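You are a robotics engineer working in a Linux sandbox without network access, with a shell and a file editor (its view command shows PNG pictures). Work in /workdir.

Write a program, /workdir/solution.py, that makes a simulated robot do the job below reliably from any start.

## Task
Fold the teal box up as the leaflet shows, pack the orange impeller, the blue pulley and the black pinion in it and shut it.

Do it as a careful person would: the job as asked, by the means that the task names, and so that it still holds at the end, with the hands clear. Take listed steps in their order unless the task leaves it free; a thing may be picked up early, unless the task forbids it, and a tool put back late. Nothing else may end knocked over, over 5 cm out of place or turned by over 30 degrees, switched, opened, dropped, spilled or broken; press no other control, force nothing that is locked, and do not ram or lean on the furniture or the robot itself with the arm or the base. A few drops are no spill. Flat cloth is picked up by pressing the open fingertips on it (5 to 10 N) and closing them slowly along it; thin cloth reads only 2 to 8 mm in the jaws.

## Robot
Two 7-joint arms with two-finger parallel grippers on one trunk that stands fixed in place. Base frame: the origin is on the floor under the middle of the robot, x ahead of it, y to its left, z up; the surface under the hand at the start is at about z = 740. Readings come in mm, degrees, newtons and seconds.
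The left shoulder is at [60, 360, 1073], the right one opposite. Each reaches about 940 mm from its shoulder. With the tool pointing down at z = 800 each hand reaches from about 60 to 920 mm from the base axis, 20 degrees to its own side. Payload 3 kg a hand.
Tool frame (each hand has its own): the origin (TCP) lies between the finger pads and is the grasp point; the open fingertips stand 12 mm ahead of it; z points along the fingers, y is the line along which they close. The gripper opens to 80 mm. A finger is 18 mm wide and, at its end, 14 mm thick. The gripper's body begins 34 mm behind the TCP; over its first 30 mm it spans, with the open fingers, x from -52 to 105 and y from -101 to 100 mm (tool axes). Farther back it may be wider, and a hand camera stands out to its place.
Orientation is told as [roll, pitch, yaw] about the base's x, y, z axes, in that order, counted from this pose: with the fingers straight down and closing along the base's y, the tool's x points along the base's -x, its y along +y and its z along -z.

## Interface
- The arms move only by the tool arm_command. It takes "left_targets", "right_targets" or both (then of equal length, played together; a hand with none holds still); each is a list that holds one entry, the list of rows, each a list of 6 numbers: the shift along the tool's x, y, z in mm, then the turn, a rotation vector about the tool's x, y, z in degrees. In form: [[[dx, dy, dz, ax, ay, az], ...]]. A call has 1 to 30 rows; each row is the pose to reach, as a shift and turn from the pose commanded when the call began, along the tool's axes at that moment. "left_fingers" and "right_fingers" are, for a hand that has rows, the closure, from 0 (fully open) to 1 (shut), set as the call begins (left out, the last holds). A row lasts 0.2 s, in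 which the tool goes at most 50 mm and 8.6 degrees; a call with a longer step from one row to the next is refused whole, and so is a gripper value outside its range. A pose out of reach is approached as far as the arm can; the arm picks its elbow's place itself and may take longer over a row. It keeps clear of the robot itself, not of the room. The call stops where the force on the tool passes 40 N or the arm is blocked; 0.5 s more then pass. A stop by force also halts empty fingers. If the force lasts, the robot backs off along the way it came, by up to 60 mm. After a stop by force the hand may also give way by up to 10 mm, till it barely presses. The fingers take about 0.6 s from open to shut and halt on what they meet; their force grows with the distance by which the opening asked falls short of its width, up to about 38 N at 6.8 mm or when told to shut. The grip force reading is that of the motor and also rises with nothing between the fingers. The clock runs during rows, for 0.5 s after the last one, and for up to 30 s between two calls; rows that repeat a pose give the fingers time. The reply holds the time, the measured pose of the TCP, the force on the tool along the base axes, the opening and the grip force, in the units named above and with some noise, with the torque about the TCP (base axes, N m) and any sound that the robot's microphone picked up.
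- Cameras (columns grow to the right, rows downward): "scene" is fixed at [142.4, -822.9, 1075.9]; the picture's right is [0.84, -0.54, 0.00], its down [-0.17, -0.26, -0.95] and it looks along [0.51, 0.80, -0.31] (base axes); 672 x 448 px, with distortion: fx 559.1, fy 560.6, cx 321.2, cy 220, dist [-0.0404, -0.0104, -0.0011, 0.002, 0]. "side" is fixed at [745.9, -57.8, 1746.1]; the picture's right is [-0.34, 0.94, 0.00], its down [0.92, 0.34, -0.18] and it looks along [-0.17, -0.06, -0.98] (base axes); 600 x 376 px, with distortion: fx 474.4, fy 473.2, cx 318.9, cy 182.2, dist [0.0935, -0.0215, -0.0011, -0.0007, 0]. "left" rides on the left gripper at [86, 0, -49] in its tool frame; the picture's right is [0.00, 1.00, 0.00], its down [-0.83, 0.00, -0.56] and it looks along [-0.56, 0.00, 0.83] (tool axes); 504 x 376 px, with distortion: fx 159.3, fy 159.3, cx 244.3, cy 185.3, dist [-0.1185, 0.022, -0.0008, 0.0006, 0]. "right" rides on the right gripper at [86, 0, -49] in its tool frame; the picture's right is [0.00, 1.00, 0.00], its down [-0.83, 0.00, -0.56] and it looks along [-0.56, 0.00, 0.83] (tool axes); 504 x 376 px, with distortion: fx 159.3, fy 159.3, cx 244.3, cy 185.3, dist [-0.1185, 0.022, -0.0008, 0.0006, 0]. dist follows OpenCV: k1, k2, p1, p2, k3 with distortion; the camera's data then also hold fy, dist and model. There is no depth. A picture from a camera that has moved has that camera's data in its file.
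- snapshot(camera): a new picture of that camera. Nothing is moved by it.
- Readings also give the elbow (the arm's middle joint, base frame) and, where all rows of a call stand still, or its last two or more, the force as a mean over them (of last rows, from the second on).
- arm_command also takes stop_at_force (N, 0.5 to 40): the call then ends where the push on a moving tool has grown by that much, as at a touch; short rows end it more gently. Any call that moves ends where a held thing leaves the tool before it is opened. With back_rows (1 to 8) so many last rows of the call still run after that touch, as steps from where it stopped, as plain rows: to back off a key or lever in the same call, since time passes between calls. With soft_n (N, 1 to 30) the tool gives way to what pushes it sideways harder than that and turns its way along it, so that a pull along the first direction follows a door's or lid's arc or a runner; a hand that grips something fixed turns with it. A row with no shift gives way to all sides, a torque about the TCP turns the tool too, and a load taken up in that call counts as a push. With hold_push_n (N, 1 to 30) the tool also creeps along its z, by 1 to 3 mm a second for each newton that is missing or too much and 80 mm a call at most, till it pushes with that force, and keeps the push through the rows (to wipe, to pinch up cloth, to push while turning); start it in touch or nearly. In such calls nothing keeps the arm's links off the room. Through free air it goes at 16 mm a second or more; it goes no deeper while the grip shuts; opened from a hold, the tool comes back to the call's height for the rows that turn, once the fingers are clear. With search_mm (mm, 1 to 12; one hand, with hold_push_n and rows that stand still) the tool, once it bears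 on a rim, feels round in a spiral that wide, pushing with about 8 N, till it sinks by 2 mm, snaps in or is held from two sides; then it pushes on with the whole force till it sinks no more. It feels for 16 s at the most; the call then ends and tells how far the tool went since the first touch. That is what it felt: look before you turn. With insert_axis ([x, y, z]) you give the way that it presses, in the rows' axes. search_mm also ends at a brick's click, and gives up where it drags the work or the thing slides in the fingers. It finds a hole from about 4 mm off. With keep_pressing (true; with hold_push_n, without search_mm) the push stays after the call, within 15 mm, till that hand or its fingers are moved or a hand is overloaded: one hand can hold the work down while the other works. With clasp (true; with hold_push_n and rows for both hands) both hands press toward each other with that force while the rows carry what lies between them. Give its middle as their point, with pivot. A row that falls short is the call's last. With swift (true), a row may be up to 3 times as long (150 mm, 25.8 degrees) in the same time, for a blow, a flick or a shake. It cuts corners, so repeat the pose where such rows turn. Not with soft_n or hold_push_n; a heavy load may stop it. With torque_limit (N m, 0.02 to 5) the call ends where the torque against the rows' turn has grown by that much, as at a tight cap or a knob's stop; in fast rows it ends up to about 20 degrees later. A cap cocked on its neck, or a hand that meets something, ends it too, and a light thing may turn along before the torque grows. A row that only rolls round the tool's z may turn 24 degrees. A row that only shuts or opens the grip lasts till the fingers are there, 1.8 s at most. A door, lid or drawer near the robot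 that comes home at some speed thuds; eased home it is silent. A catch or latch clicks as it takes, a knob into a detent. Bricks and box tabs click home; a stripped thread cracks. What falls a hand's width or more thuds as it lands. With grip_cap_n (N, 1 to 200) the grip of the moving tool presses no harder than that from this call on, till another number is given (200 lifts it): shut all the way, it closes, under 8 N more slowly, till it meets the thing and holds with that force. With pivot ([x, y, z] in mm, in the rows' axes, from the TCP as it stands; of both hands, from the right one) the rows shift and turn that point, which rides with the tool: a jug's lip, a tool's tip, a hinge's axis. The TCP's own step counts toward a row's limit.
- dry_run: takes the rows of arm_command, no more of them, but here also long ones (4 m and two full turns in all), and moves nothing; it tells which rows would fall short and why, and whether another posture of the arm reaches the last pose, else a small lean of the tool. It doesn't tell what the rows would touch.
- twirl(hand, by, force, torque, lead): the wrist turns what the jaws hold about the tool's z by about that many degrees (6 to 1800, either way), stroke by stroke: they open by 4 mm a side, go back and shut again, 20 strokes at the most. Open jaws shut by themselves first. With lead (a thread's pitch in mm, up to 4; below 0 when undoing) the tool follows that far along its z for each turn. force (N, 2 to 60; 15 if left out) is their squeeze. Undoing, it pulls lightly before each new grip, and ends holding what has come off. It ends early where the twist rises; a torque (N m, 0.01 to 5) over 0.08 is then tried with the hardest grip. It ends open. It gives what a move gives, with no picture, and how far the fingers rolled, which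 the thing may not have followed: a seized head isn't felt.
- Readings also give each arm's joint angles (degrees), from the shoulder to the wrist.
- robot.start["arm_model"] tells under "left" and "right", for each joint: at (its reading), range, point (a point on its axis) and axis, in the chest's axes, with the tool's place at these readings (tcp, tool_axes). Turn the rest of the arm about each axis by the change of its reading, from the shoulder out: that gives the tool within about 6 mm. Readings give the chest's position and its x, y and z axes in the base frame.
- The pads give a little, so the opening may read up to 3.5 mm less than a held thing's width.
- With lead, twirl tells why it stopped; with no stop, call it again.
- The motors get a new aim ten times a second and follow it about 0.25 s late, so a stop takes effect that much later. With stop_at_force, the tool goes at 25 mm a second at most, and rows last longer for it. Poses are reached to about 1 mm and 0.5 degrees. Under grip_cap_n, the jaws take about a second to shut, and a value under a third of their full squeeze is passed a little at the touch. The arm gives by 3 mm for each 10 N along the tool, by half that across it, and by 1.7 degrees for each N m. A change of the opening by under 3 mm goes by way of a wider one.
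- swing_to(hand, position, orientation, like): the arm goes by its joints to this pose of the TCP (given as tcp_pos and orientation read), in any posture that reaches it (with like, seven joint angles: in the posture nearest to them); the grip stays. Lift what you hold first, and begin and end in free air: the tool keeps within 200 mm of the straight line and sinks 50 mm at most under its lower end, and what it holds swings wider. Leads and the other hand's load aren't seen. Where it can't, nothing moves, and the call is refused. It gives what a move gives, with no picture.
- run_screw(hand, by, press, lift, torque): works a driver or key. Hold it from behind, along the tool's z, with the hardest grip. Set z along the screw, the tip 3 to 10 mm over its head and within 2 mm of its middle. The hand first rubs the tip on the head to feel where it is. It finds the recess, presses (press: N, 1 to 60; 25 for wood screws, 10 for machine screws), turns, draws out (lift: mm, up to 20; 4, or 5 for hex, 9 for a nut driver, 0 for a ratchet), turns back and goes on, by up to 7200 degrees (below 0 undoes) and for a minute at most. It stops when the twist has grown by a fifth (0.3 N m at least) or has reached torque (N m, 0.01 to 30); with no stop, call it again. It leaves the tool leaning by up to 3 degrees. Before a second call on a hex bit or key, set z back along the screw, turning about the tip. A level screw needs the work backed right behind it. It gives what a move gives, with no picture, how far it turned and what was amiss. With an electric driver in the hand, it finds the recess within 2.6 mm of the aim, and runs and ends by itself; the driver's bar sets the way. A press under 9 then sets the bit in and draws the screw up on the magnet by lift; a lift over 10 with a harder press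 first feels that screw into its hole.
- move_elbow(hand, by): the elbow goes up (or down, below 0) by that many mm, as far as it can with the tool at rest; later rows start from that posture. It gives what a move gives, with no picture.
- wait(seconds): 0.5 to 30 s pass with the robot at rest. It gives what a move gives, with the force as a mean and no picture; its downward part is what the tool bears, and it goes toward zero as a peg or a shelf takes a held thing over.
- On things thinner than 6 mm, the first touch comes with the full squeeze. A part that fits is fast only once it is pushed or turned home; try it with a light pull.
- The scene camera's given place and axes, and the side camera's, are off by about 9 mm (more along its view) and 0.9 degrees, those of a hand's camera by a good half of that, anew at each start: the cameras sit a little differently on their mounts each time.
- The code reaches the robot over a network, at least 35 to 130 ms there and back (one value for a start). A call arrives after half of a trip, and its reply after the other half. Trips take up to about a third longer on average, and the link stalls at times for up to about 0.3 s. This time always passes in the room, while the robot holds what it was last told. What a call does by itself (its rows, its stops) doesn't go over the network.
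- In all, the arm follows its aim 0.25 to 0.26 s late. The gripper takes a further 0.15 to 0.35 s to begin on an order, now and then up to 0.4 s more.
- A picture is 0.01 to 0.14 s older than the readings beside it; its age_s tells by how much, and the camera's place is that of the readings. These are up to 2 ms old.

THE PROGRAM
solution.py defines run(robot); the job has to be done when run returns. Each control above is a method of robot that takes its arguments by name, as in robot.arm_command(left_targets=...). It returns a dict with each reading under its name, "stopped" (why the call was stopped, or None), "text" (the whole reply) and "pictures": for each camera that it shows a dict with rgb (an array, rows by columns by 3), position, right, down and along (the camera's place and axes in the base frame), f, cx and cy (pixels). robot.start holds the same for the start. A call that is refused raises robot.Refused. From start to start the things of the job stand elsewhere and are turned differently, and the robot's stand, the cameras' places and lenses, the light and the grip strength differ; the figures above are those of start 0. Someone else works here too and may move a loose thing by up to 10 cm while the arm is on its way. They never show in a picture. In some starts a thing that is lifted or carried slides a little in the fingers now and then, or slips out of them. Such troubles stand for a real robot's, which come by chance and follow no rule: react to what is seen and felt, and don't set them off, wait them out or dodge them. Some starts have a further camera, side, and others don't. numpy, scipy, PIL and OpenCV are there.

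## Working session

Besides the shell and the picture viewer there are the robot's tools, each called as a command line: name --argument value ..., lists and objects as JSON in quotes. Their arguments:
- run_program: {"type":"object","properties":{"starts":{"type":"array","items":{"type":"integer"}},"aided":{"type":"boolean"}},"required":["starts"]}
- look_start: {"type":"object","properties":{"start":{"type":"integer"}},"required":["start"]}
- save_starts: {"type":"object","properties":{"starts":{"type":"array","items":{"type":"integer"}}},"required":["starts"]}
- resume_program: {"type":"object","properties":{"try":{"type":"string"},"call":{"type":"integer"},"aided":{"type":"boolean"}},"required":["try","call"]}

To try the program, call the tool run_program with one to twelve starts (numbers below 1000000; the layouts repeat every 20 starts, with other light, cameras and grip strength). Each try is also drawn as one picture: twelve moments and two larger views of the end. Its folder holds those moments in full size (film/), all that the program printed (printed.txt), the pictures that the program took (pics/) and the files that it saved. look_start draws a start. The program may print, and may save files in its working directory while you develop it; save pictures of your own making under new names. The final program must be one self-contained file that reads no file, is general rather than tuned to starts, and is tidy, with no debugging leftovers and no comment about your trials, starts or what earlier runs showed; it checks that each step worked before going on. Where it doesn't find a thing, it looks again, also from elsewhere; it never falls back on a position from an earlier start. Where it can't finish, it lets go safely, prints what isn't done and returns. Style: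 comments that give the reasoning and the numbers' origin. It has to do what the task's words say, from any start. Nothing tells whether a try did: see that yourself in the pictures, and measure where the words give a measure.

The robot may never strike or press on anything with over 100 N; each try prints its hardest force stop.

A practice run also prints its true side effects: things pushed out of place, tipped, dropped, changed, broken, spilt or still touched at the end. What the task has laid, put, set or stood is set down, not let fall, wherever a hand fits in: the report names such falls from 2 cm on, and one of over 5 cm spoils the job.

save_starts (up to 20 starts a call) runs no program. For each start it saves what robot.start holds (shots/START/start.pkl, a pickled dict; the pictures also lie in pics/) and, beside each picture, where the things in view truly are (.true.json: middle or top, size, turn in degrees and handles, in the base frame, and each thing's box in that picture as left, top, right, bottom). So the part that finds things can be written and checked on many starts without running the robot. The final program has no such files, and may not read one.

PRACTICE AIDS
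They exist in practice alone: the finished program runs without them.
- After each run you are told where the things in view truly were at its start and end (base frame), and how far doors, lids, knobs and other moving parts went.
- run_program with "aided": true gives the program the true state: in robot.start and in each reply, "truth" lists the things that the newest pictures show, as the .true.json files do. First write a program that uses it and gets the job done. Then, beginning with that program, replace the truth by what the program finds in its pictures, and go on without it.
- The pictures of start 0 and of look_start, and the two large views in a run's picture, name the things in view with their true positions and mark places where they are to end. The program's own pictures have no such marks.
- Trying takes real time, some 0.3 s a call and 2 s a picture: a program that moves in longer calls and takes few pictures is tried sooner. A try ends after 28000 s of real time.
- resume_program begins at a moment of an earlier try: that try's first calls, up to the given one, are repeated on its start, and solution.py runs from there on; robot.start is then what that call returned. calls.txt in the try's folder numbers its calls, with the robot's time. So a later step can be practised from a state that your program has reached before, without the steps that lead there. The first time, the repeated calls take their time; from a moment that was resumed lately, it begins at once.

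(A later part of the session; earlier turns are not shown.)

```bash
cd /workdir; ls; ls src dev runs | head -120; wc -l src/*
```

```text
dev
pics
runs
shots
solution.py
src
start0
dev:
D.pkl
build.sh
cl.py
cl2.py
cl3.py
col.py
e1.py
e2.py
e3.py
e4.py
e5.py
e6.py
e7.py
e8.py
e9.py
e_wings.py
kin.py
lay.py
lib.py
lib2.py
log.sh
mk.sh
mont.py
rect0.py
rect1.py
s1.py
tail.py
tr.py
tv.py
v

runs:
002_start2
003_start2
004_start2
005_start2
006_start2
007_start2
008_start2
009_start2
010_start2
011_start2
012_start2
013_start2
014_start2
015_start2
016_start2
017_start2
018_start2
019_start2
020_start2
021_start2
022_start2
023_start2
024_start2
025_start2
026_start2
027_start2
028_start2
029_start2
030_start2
031_start2
032_start2
033_start2
034_start2
035_start2
036_start2
037_start2
038_start2
039_start2
040_start2
041_start2
042_start2
043_start2
044_start2
045_start2
046_start2
047_start2
048_start2
049_start2
050_start2
051_start15
051_start2
051_start7

src:
a_geo.py
b_see.py
c_arm.py
  144 src/a_geo.py
  155 src/b_see.py
  187 src/c_arm.py
  486 total
```

```bash
cd /workdir; cat src/a_geo.py src/b_see.py
```

```text
"""Fold the teal mailer box, pack the impeller, the pulley and the pinion, and shut it.

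The program keeps a model of the box (its place and the angle of each crease) and fits it to the
hand cameras' pictures after each step. All hand poses are laid out in the box's frame: the origin
is on the table under the middle of the floor, X points to the side nearer the robot, Y to the lid.
The left hand works from the front (-Y), the right hand from the lid's end. Units: mm, degrees, N.
"""
from itertools import product

import cv2
import numpy as np
from scipy.optimize import least_squares
from scipy.spatial.transform import Rotation

X, Y, Z = np.eye(3)
HANDS = ("left", "right")
TABLE = 740.0


class Fault(Exception):
    """A step did not go as it should."""


# ---------------------------------------------------------------- geometry

def vec(*values):
    return np.array(values, float)


def cos(degrees):
    return np.cos(np.radians(degrees))


def sin(degrees):
    return np.sin(np.radians(degrees))


def turn(axis, degrees):
    return cv2.Rodrigues(axis * np.radians(degrees))[0]


class Pose:
    """A place p and an attitude R. `a @ b` chains poses or carries points; `a + v` shifts."""

    def __init__(self, p=(0, 0, 0), R=np.eye(3)):
        self.p, self.R = vec(*p), R

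    def __matmul__(self, other):
        if isinstance(other, Pose):
            return Pose(self @ other.p, self.R @ other.R)
        return np.asarray(other) @ self.R.T + self.p

    def __add__(self, shift):
        return Pose(self.p + shift, self.R)

    def inverse(self):
        return Pose(-self.p @ self.R, self.R.T)

    def at_height(self, z):
        return Pose((*self.p[:2], z), self.R)


def about(point, axis, degrees):
    R = turn(axis, degrees)
    return Pose(point - R @ point, R)


def on_table(x, y, yaw):
    return Pose((x, y, TABLE), turn(Z, yaw))


# ---------------------------------------------------------------- the box

CARD = 3.0


class Panel:
    """A stiff piece of the blank, as it lies flat. Its crease runs through the card's middle."""

    def __init__(self, parent, out, crease, outline):
        self.parent, self.out, self.outline = parent, out, vec(*outline)
        self.hinge = out * crease + Z * CARD / 2
        self.axis = np.cross(out, Z)
        self.length = (self.outline @ out[:2]).max() - crease


def mirrored(*half):
    return [*half, *[(-x, y) for x, y in half[::-1]]]


def blank():
    """The panels, with the blank's measures as read off pictures taken from above."""
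    panels = {
        "floor": Panel(None, Y, 0, mirrored((81.5, -86.5), (81.5, 86.4))),
        "front wall": Panel("floor", -Y, 86.5, mirrored((81.5, -86.5), (81.5, -137.8))),
        "wall top": Panel("front wall", -Y, 137.8, mirrored((77, -137.8), (77, -144.3))),
        "inner wall": Panel("wall top", -Y, 144.3, mirrored((77, -144.3), (75, -192.5))),
        "back wall": Panel("floor", Y, 86.4, mirrored((81.5, 86.4), (81.5, 137.6))),
        "lid": Panel("back wall", Y, 137.6, mirrored((77.1, 137.6), (77.1, 300.5))),
        "flap": Panel("lid", Y, 300.5, mirrored((70, 300.5), (60, 342.5))),
    }
    side = [(81.5, -83.2), (133, -83.2), (133, 83.2), (81.5, 83.2)]
    ear = [(84, 83.2), (131, 83.2), (131, 130), (122, 140.7), (84, 140.7)]
    wing = [(77.1, 143), (98, 152), (110, 168), (121.1, 192), (121.1, 278), (77.1, 296)]
    for name, sx in (("near", 1), ("far", -1)):
        panels[f"{name} side"] = Panel("floor", sx * X, 81.5, vec(*side) * (sx, 1))
        panels[f"{name} wing"] = Panel("lid", sx * X, 77.1, vec(*wing) * (sx, 1))
        for end, sy in (("front", -1), ("back", 1)):
            panels[f"{name} {end} ear"] = Panel(f"{name} side", sy * Y, 83.2, vec(*ear) * (sx, sy))
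    return panels


PANELS = blank()


def frames(state):
    """Where each panel's flat outline has gone, in the box's frame, for these crease angles."""
    moved = {"floor": Pose()}
    for name, panel in PANELS.items():
        if panel.parent:
            moved[name] = moved[panel.parent] @ about(panel.hinge, panel.axis, state[name])
    return moved


def box_pose(state):
    return on_table(state["x"], state["y"], state["yaw"])


def rim_points(outline):
    """Points every 5 mm round an outline, on both faces of the card: (points, 2, 3)."""
    flat = np.vstack([np.linspace(a, b, int(np.linalg.norm(b - a) / 5) + 1, endpoint=False)
                      for a, b in zip(outline, np.roll(outline, -1, axis=0))])
    return np.stack([np.c_[flat, np.full(len(flat), z)] for z in (0, CARD)], axis=1)


RIMS = {name: rim_points(panel.outline) for name, panel in PANELS.items()}
RIM_ENDS = np.cumsum([len(rim) for rim in RIMS.values()])[:-1]


def rims(state):
    """All rim points in the base frame, panel after panel."""
    moved = frames(state)
    return box_pose(state) @ np.vstack([moved[name] @ rim for name, rim in RIMS.items()])


# ---------------------------------------------------------------- seeing

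# A hand camera sits about 5 mm and 0.5 degrees off its given place. The six errors of each are
# part of the state (shifts, then turns, in the camera's axes), with these spreads.
MOUNTS = {f"{hand} {i}": 6.0 if i < 3 else 0.8 for hand in HANDS for i in range(6)}
PLACE = {"x": 20.0, "y": 20.0, "yaw": 6.0}


class View:
    """One hand camera picture, sorted by colour."""

    def __init__(self, hand, picture):
        self.hand = hand
        self.given = Pose(picture["position"],
                          vec(picture["right"], picture["down"], picture["along"]).T)
        self.focal = vec(picture["f"], picture["fy"])
        self.centre = vec(picture["cx"], picture["cy"])
        self.distortion = picture["dist"]
        r, g, b = cv2.split(cv2.GaussianBlur(picture["rgb"].astype(np.float32), (0, 0), 0.7))
        # Ratios hold in shade. (red, blue) is about (-0.35, 0) on the card, (0.08, -0.15) on the
        # table, (0.32, -0.35) on the impeller, (-0.2, 0.24) on the pulley and (0, 0) on the
        # pinion and the robot; the limits lie between these.
        red, blue = (r - g) / (r + g + 6), (b - g) / (b + g + 6)
        self.green, self.contrast = g, g - r
        self.teal = (red < -0.15) & (blue < 0.11)
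        self.wood = (blue < -0.075) & (red > 0) & (red < 0.19)
        self.colour = {"impeller": red >= 0.19, "pulley": blue >= 0.11,
                       "pinion": (abs(red) < 0.08) & (blue > -0.075) & (blue < 0.11)}

    def camera(self, state):
        error = vec(*(state[f"{self.hand} {i}"] for i in range(6)))
        return self.given @ Pose(error[:3], turn(error[3:], 1))

    def project(self, state, points):
        """Pixels of base frame points. What lies behind the camera lands far outside."""
        local = self.camera(state).inverse() @ points
        depth = np.maximum(local[..., 2], np.hypot(local[..., 0], local[..., 1]) / 3 + 1e-6)
        x, y = local[..., 0] / depth, local[..., 1] / depth
        k1, k2, p1, p2, k3 = self.distortion
        r2 = x * x + y * y
        radial = 1 + r2 * (k1 + r2 * (k2 + r2 * k3))
        return np.stack([x * radial + 2 * p1 * x * y + p2 * (r2 + 2 * x * x),
                         y * radial + 2 * p2 * x * y + p1 * (r2 + 2 * y * y)],
                        axis=-1) * self.focal + self.centre

    def silhouette(self, pixels, zoom=1):
        mask = np.zeros(np.multiply(self.teal.shape, zoom), np.uint8)
        fine = np.round(((pixels + 0.5) * zoom - 0.5) * 16).astype(np.int32)
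        for rim in np.split(fine, RIM_ENDS):
            for face in (0, 1):
                cv2.fillPoly(mask, [rim[:, face].copy()], 1, shift=4)
        return mask

    def edges(self, state, reach):
        """Pair the model's outline with card-to-table edges up to `reach` pixels from it.

        Gives the rim points' numbers, their outward normals in the picture, and how far along
        its normal each edge lies. An edge against anything but wood may be the robot's.
        """
        pixels = self.project(state, rims(state))
        normals = []
        for rim in np.split(pixels.mean(axis=1), RIM_ENDS):
            ahead = np.roll(rim, -1, axis=0) - np.roll(rim, 1, axis=0)
            sense = np.sign(cv2.contourArea(rim.astype(np.float32), True))
            normals.append(sense * ahead[:, ::-1] * (1, -1))
        normals = np.vstack(normals)
        normals /= np.linalg.norm(normals, axis=1, keepdims=True) + 1e-9
        outer = np.einsum("nfi,ni->nf", pixels, normals).argmax(axis=1)
        points = pixels[np.arange(len(pixels)), outer]
        beyond = (points + normals * vec(1.5, 4)[:, None, None]) * 2 + 0.5
        bare = ~sample(self.silhouette(pixels, 2), beyond).any(axis=0)
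        steps = np.arange(-reach - 3, reach + 3.1, 0.5)
        lines = points[:, None] + normals[:, None] * steps[:, None]
        profile = sample(self.contrast, lines, cv2.INTER_LINEAR)
        slope = profile[:, 4:-8] - profile[:, 8:-4]
        valid = sample(self.teal, lines)[:, :-12] * sample(self.wood, lines)[:, 12:]
        best = (slope * valid).argmax(axis=1)
        found = np.flatnonzero(bare & valid.any(axis=1))
        # The edge is the middle of the slope round its steepest place.
        weight = np.maximum(slope, 0) ** 2 * (abs(np.arange(slope.shape[1]) - best[:, None]) <= 4)
        offset = weight @ steps[6:-6] / (weight.sum(axis=1) + 1e-9)
        return found, normals[found], ((points * normals).sum(axis=1) + offset)[found]

    def mismatch(self, state):
        """Pixels that show table where the model has card, or card where it has none."""
        model = self.silhouette(self.project(state, rims(state))) > 0
        return np.count_nonzero(model & self.wood) + np.count_nonzero(self.teal & ~model)


def sample(image, pixels, method=cv2.INTER_NEAREST):
    return cv2.remap(np.asarray(image, np.float32), pixels.astype(np.float32), None, method)


def search(views, state, free):
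    """Coarse fit: step each free value for as long as that lessens the mismatch."""
    best = sum(view.mismatch(state) for view in views)
    for share in (1, 0.5, 0.2):
        improved = True
        while improved:
            improved = False
            for name, sign in product(free, (1, -1)):
                trial = {**state, name: state[name] + sign * share * free[name]}
                cost = sum(view.mismatch(trial) for view in views)
                if cost < best - 20:
                    state, best, improved = trial, cost, True
    return state


def fit(views, state, free):
    """Fine fit of the free values (name: spread) to the edges. Also gives how many edges agree."""
    spread = vec(*free.values())
    first = values = vec(*(state[name] for name in free))

    def errors(trial_values, pairs):
        trial = {**state, **dict(zip(free, trial_values))}
        points = rims(trial)
        off = [np.einsum("nfi,ni->nf", view.project(trial, points[found]), normals).max(axis=1)
               - target for view, (found, normals, target) in zip(views, pairs)]
        return np.concatenate([*off, (trial_values - first) / spread])

    for reach in (12, 6, 3, 3):
        pairs = [view.edges(state, reach) for view in views]
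        result = least_squares(errors, values, x_scale=spread, loss="cauchy", f_scale=reach / 4,
                               max_nfev=10, args=(pairs,))
        values = result.x
        state = {**state, **dict(zip(free, values))}
    return state, np.count_nonzero(abs(result.fun[:-len(free)]) < 1)


# The table is mapped in cells of 4 mm; rows run along the base's x, columns along its y.
CELL = 4.0
GRID = np.stack(np.meshgrid(np.arange(200, 1050, CELL), np.arange(-900, 600, CELL), [TABLE],
                            indexing="ij"), axis=-1)[:, :, 0]


def cells(points):
    """Column and row of base frame points in the map."""
    return np.round((points - GRID[0, 0])[..., 1::-1] / CELL).astype(np.int32)


def find_blank(views, state):
    """The flat blank's rough place: its outline is tried everywhere on the map, at every turn."""
    votes = sum(sample(view.teal * 1.0 - view.wood, view.project(state, GRID)) for view in views)
    best = (-np.inf,)
    for yaw in range(0, 360, 4):
        shape = np.zeros((191, 191), np.float32)
        for panel in PANELS.values():
            corners = panel.outline @ turn(Z, yaw)[:2, :2].T / CELL + 95
            cv2.fillPoly(shape, [np.round(corners[:, ::-1]).astype(np.int32)], 1)
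        score = cv2.filter2D(np.clip(votes, -1, 1), -1, shape, borderType=cv2.BORDER_CONSTANT)
        x, y, _ = GRID[np.unravel_index(score.argmax(), score.shape)]
        best = max(best, (score.max() / shape.sum(), x, y, yaw))
    return {**state, "x": best[1], "y": best[2], "yaw": best[3]}, best[0]
```

```bash
cd /workdir; cat src/c_arm.py; cat dev/s1.py; cat dev/build.sh; cat dev/tr.py; cat dev/tv.py
```

```text
# ---------------------------------------------------------------- arms

DOWN = np.diag([-1.0, 1.0, -1.0])   # the tool's axes at orientation [0, 0, 0]
TIP = 12.4                          # fingertips ahead of the TCP
FINGER = 14.0                       # a fingertip's thickness
OUTWARD = {"left": -Y, "right": Y}  # each hand's own end of the box


def upright(camera, lean=0.0):
    """Fingers down, the hand's camera toward `camera`, and the hand leaning that way."""
    across = np.cross(-Z, camera)
    return turn(-across, lean) @ np.c_[camera, across, -Z]


def by_tips(R, point):
    """The pose that has the middle of the fingertips at a point."""
    return Pose(point - TIP * R[:, 2], R)


def by_edge(R, point, facing, gap=0.0):
    """The pose that has a fingertip's outer edge, the one that looks along `facing`, at a point."""
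    x, y, _ = facing @ R
    # Across the closing line the tips are chamfered, and reach 8 mm.
    edge = vec(0, np.sign(y) * (gap / 2 + FINGER), TIP) if abs(y) > 0.7 else vec(8 * np.sign(x), 0, TIP)
    return Pose(point - R @ edge, R)


class Arm:
    """An arm's kinematics, to choose where the elbow goes when the hands work close together."""

    def __init__(self, start, hand):
        model = start["arm_model"][hand]
        chest = Pose(start["chest position"], vec(*start["chest axes"]).T)
        self.sign = 1 if hand == "left" else -1
        self.zero, self.limits = vec(*model["at"]), vec(*model["range"]).T
        self.points, self.axes = chest @ model["point"], vec(*model["axis"]) @ chest.R.T
        self.tool = chest @ Pose(model["tcp"], vec(*model["tool_axes"]).T)

    def forward(self, joints):
        """The tool's pose, and a point on each joint's axis and its direction."""
        moved, points, axes = Pose(), [], []
        for point, axis, angle in zip(self.points, self.axes, joints - self.zero):
            points.append(moved @ point)
            axes.append(moved.R @ axis)
            moved = moved @ about(point, axis, angle)
        return moved @ self.tool, vec(*points), vec(*axes)

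    def swivel(self, points):
        """How far the elbow is swung outward from its highest place."""
        line, elbow = points[4] - points[0], points[3] - points[0]
        line /= np.linalg.norm(line)
        up = Z - line * line[2]
        return np.degrees(np.arctan2(self.sign * np.cross(up, line) @ elbow, up @ elbow))

    def inverse(self, pose, swivel):
        """Joint angles for a pose, by damped Newton steps from a bent arm; None if out of reach."""
        def error(joints):
            tool, points, _ = self.forward(joints)
            return np.r_[(pose.p - tool.p) / 5, np.degrees(cv2.Rodrigues(pose.R @ tool.R.T)[0][:, 0]),
                         swivel - self.swivel(points)]

        dx, dy, _ = pose.p - self.points[0]
        heading = np.degrees(np.arctan2(-self.sign * dy, dx))
        twist = np.degrees(np.arctan2(self.sign * pose.R[1, 0], -pose.R[0, 0]))
        joints = vec(heading - swivel, 35, 1.3 * swivel, 120, -1.3 * swivel, 25,
                     (heading - twist + 225) % 360 - 225)
        for _ in range(20):
            now = error(joints)
            if abs(now).max() < 0.2:
                return joints
            slope = vec(*((now - error(joints + 0.01 * d)) / 0.01 for d in np.eye(7))).T
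            step = np.linalg.solve(slope.T @ slope + 1e-3 * np.eye(7), slope.T @ now)
            joints = np.clip(joints + step * min(1, 20 / abs(step).max()), *self.limits)
        return None

    def hull(self, joints):
        """Balls (x, y, z, radius) that cover the shoulder, the arm's middle and the wrist."""
        tool, points, axes = self.forward(joints)
        shoulder, elbow, wrist = points[0], points[3], points[4]
        fore = axes[4] * np.sign(axes[4] @ (wrist - elbow))
        inner, along = -self.sign * axes[5], tool.R[:, 2]
        flange = tool.p - 210 * along
        parts = ([(shoulder - 300 * Z, shoulder, 70), (shoulder - 70 * axes[1], shoulder + 70 * axes[1], 62)],
                 [(shoulder, points[2], 60), (elbow - 55 * axes[3], elbow + 55 * axes[3], 60),
                  (wrist - 380 * fore, wrist - 200 * fore, 58)],
                 [(wrist - 190 * fore + 65 * inner, wrist + 88 * inner, 45), (wrist + 40 * inner, flange, 52),
                  (flange - 35 * along, flange + 70 * along, 48)])
        return [np.vstack([np.linspace([*a, r], [*b, r], 6) for a, b, r in part]) for part in parts]


def gap_between(a, b):
    return (np.linalg.norm(a[:, None, :3] - b[:, :3], axis=2) - a[:, None, 3] - b[:, 3]).min()


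class Hands:
    """Moves in the base frame. Rows count from the commanded pose, so that is kept in `aim`."""

    def __init__(self, robot):
        self.robot, self.reading = robot, robot.start
        self.arms = {hand: Arm(robot.start, hand) for hand in HANDS}
        self.aim = {hand: self.pose(hand) for hand in HANDS}

    def pose(self, hand):
        R = Rotation.from_euler("xyz", self.reading[f"{hand}_orientation"], degrees=True)
        return Pose(self.reading[f"{hand}_tcp_pos"], R.as_matrix() @ DOWN)

    def gap(self, hand):
        return self.reading[f"{hand}_finger_gap"]

    def view(self, hand):
        return View(hand, self.robot.snapshot(camera=hand)["pictures"][hand])

    def rows(self, hand, poses, step):
        """Straight lines through the poses, in rows of at most `step` mm and 8 degrees."""
        rows = [self.aim[hand]]
        for pose in poses:
            last = rows[-1]
            swing = cv2.Rodrigues(last.R.T @ pose.R)[0][:, 0]
            length = max(np.linalg.norm(pose.p - last.p) / step, np.degrees(np.linalg.norm(swing)) / 8)
            rows += [Pose(last.p + t * (pose.p - last.p), last.R @ cv2.Rodrigues(t * swing)[0])
                     for t in np.linspace(0, 1, int(length) + 2)[1:]]
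        return rows[1:]

    def move(self, paths, gap=None, step=35, **options):
        """Play {hand: poses}. True if a touch that was asked for ended it; other stops are faults."""
        paths = {hand: self.rows(hand, poses, step) for hand, poses in paths.items()}
        count = max(map(len, paths.values()))
        paths = {hand: rows + rows[-1:] * (count - len(rows)) for hand, rows in paths.items()}
        done = 0
        while done < count:
            order = dict(options)
            for hand, rows in paths.items():
                relative = [self.aim[hand].inverse() @ row for row in rows[done:done + 30]]
                order[f"{hand}_targets"] = [[[*row.p, *np.degrees(cv2.Rodrigues(row.R)[0][:, 0])]
                                             for row in relative]]
                if gap is not None:
                    order[f"{hand}_fingers"] = 1 - gap / 80
            self.reading = self.robot.arm_command(**order)
            stop, short = self.reading["stopped"], "out of reach" in self.reading["text"]
            for hand, rows in paths.items():
                adrift = stop or short or "hold_push_n" in options
                self.aim[hand] = self.pose(hand) if adrift else rows[done:done + 30][-1]
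            if short:
                raise Fault("a pose is out of reach")
            if stop and "left the tool" in stop:
                # Card that springs out of the fingers counts as that too; callers read the gap.
                done += max(1, int(stop.split("row ")[1].split()[0]) - 1)
            elif stop and "was asked" in stop:
                return True
            elif stop:
                raise Fault(stop)
            else:
                done += 30
        return False

    def best_elbows(self, pairs):
        """The room between the arms, and the elbow swivels that give it, for (left, right) poses."""
        hulls = {}
        for (i, hand), swivel in product(enumerate(HANDS), (0, 15, 30, 45)):
            joints = [self.arms[hand].inverse(pair[i], swivel) for pair in pairs]
            if all(q is not None for q in joints):
                hulls[hand, swivel] = [self.arms[hand].hull(q) for q in joints]
        best = (-np.inf, 0, 0)
        for left, right in product((0, 15, 30, 45), repeat=2):
            if ("left", left) in hulls and ("right", right) in hulls:
                # The robot lets a wrist come no nearer to its own shoulder than 70 mm in this hull.
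                room = min(min(gap_between(np.vstack(a), np.vstack(b)), gap_between(a[0], a[2]) - 60,
                               gap_between(b[0], b[2]) - 60)
                           for a, b in zip(hulls["left", left], hulls["right", right]))
                best = max(best, (min(room, 60) - 0.05 * (left + right), left, right))
        return best

    def set_elbow(self, hand, swivel):
        """Swing the elbow while the tool stays; later rows keep that posture."""
        arm, pose = self.arms[hand], self.pose(hand)
        if abs(arm.swivel(arm.forward(vec(*self.reading[f"{hand}_joint angles"]))[1]) - swivel) < 8:
            return
        joints = arm.inverse(pose, swivel)
        if joints is not None:
            try:
                self.reading = self.robot.swing_to(hand=hand, position=list(pose.p), like=list(joints),
                                                   orientation=self.reading[f"{hand}_orientation"])
            except self.robot.Refused:
                return
            self.aim[hand] = self.pose(hand)

def run(robot):
    H=Hands(robot); st=dict.fromkeys([*PANELS,*MOUNTS],0.)
    st,sc=find_blank([View(h,robot.start['pictures'][h]) for h in HANDS],st); B=box_pose(st)
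    T={t['name']:t for t in robot.start['truth']}
    def both(l,r):
        H.move({'left':[B@l]*2,'right':[B@r]*2}); H.view('left'); H.view('right')
    both(Pose((0,-120,220),upright(-Y)),Pose((0,230,220),upright(Y)))
    both(Pose((0,-90,110),upright(-Y)),Pose((0,200,110),upright(Y)))
    both(Pose((-30,-110,120),upright(X)),Pose((-30,250,120),upright(X)))
    both(Pose((0,-70,70),upright(X)),Pose((0,200,70),upright(X)))
    H.move({'right':[B@Pose((0,260,200),upright(Y))],'left':[B@Pose((0,-120,170),upright(X))]})
    for n in ('orange impeller','blue pulley','black pinion'):
        c=vec(*T[n]['centre'])
        for d in ((50,0,110),(0,0,55)):
            if c[0]<700: H.move({'left':[Pose(c+d,upright(-X))]*2}); H.view('left')
#!/bin/bash
cd /workdir; cat src/a_geo.py src/b_see.py src/c_arm.py "$@" > solution.py
import json,glob,pickle,numpy as np
def truth(i):
    T={}
    for f in sorted(glob.glob(f'/workdir/shots/{i}/pics/*.true.json')):
        for t in json.load(open(f))['things']:
            T.setdefault(t['name'],t)
    return T
def start(i): return pickle.load(open(f'/workdir/shots/{i}/start.pkl','rb'))
if __name__=='__main__':
    for i in range(20):
        T=truth(i); s=start(i)
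        b=T['teal box']
        print(i,b['centre'],b['size'],b['yaw'],b['foot_top_z'],[ (T[n]['centre'],T[n]['size']) for n in('orange impeller','blue pulley','black pinion')])
        print('   ',s['left_tcp_pos'],s['left_orientation'],s['right_tcp_pos'],s['right_orientation'],s['chest position'],s['chest axes'][0],list(s['pictures']))
    names=set()
    for i in range(20): names|=set(truth(i))
    print(names)
    for n in sorted(names):
        L=[]
        for i in range(20):
            T=truth(i)
            if n not in T or 'pivot' not in T[n]: continue
            b=T['teal box']; a=np.radians(b['yaw']); R=np.array([[np.cos(a),np.sin(a),0],[-np.sin(a),np.cos(a),0],[0,0,1]])
            c=np.array(b['centre']); t=T[n]
            h=t.get('handles',[t['centre']])[0]
            L.append(np.r_[R@(t['centre']-c),R@(t['pivot']-c),R@t['axis'],R@(h-c),t['shut_open']])
        if L: print(n,len(L),np.round(np.mean(L,0),1),'sd',np.round(np.std(L,0).max(),1))
import sys,time; sys.path.insert(0,'dev')
exec(open('src/a_geo.py').read()); exec(open('src/b_see.py').read())
from tr import *
np.set_printoptions(suppress=True,precision=1)
for i in range(20):
    s=start(i); b=truth(i)['teal box']; t=time.time()
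    V=[View(h,s['pictures'][h]) for h in HANDS]
    st=dict.fromkeys([*PANELS,*MOUNTS],0.)
    st,sc=find_blank(V,st); t1=time.time(); r=vec(st['x']-b['centre'][0],st['y']-b['centre'][1],(st['yaw']-b['yaw']+180)%360-180)
    st,n=fit(V,st,{**PLACE,**MOUNTS})
    print(i,round(sc,2),r,vec(st['x']-b['centre'][0],st['y']-b['centre'][1],(st['yaw']-b['yaw']+180)%360-180),n,vec(*[st[k] for k in MOUNTS]),round(t1-t,1),round(time.time()-t1,1))
```

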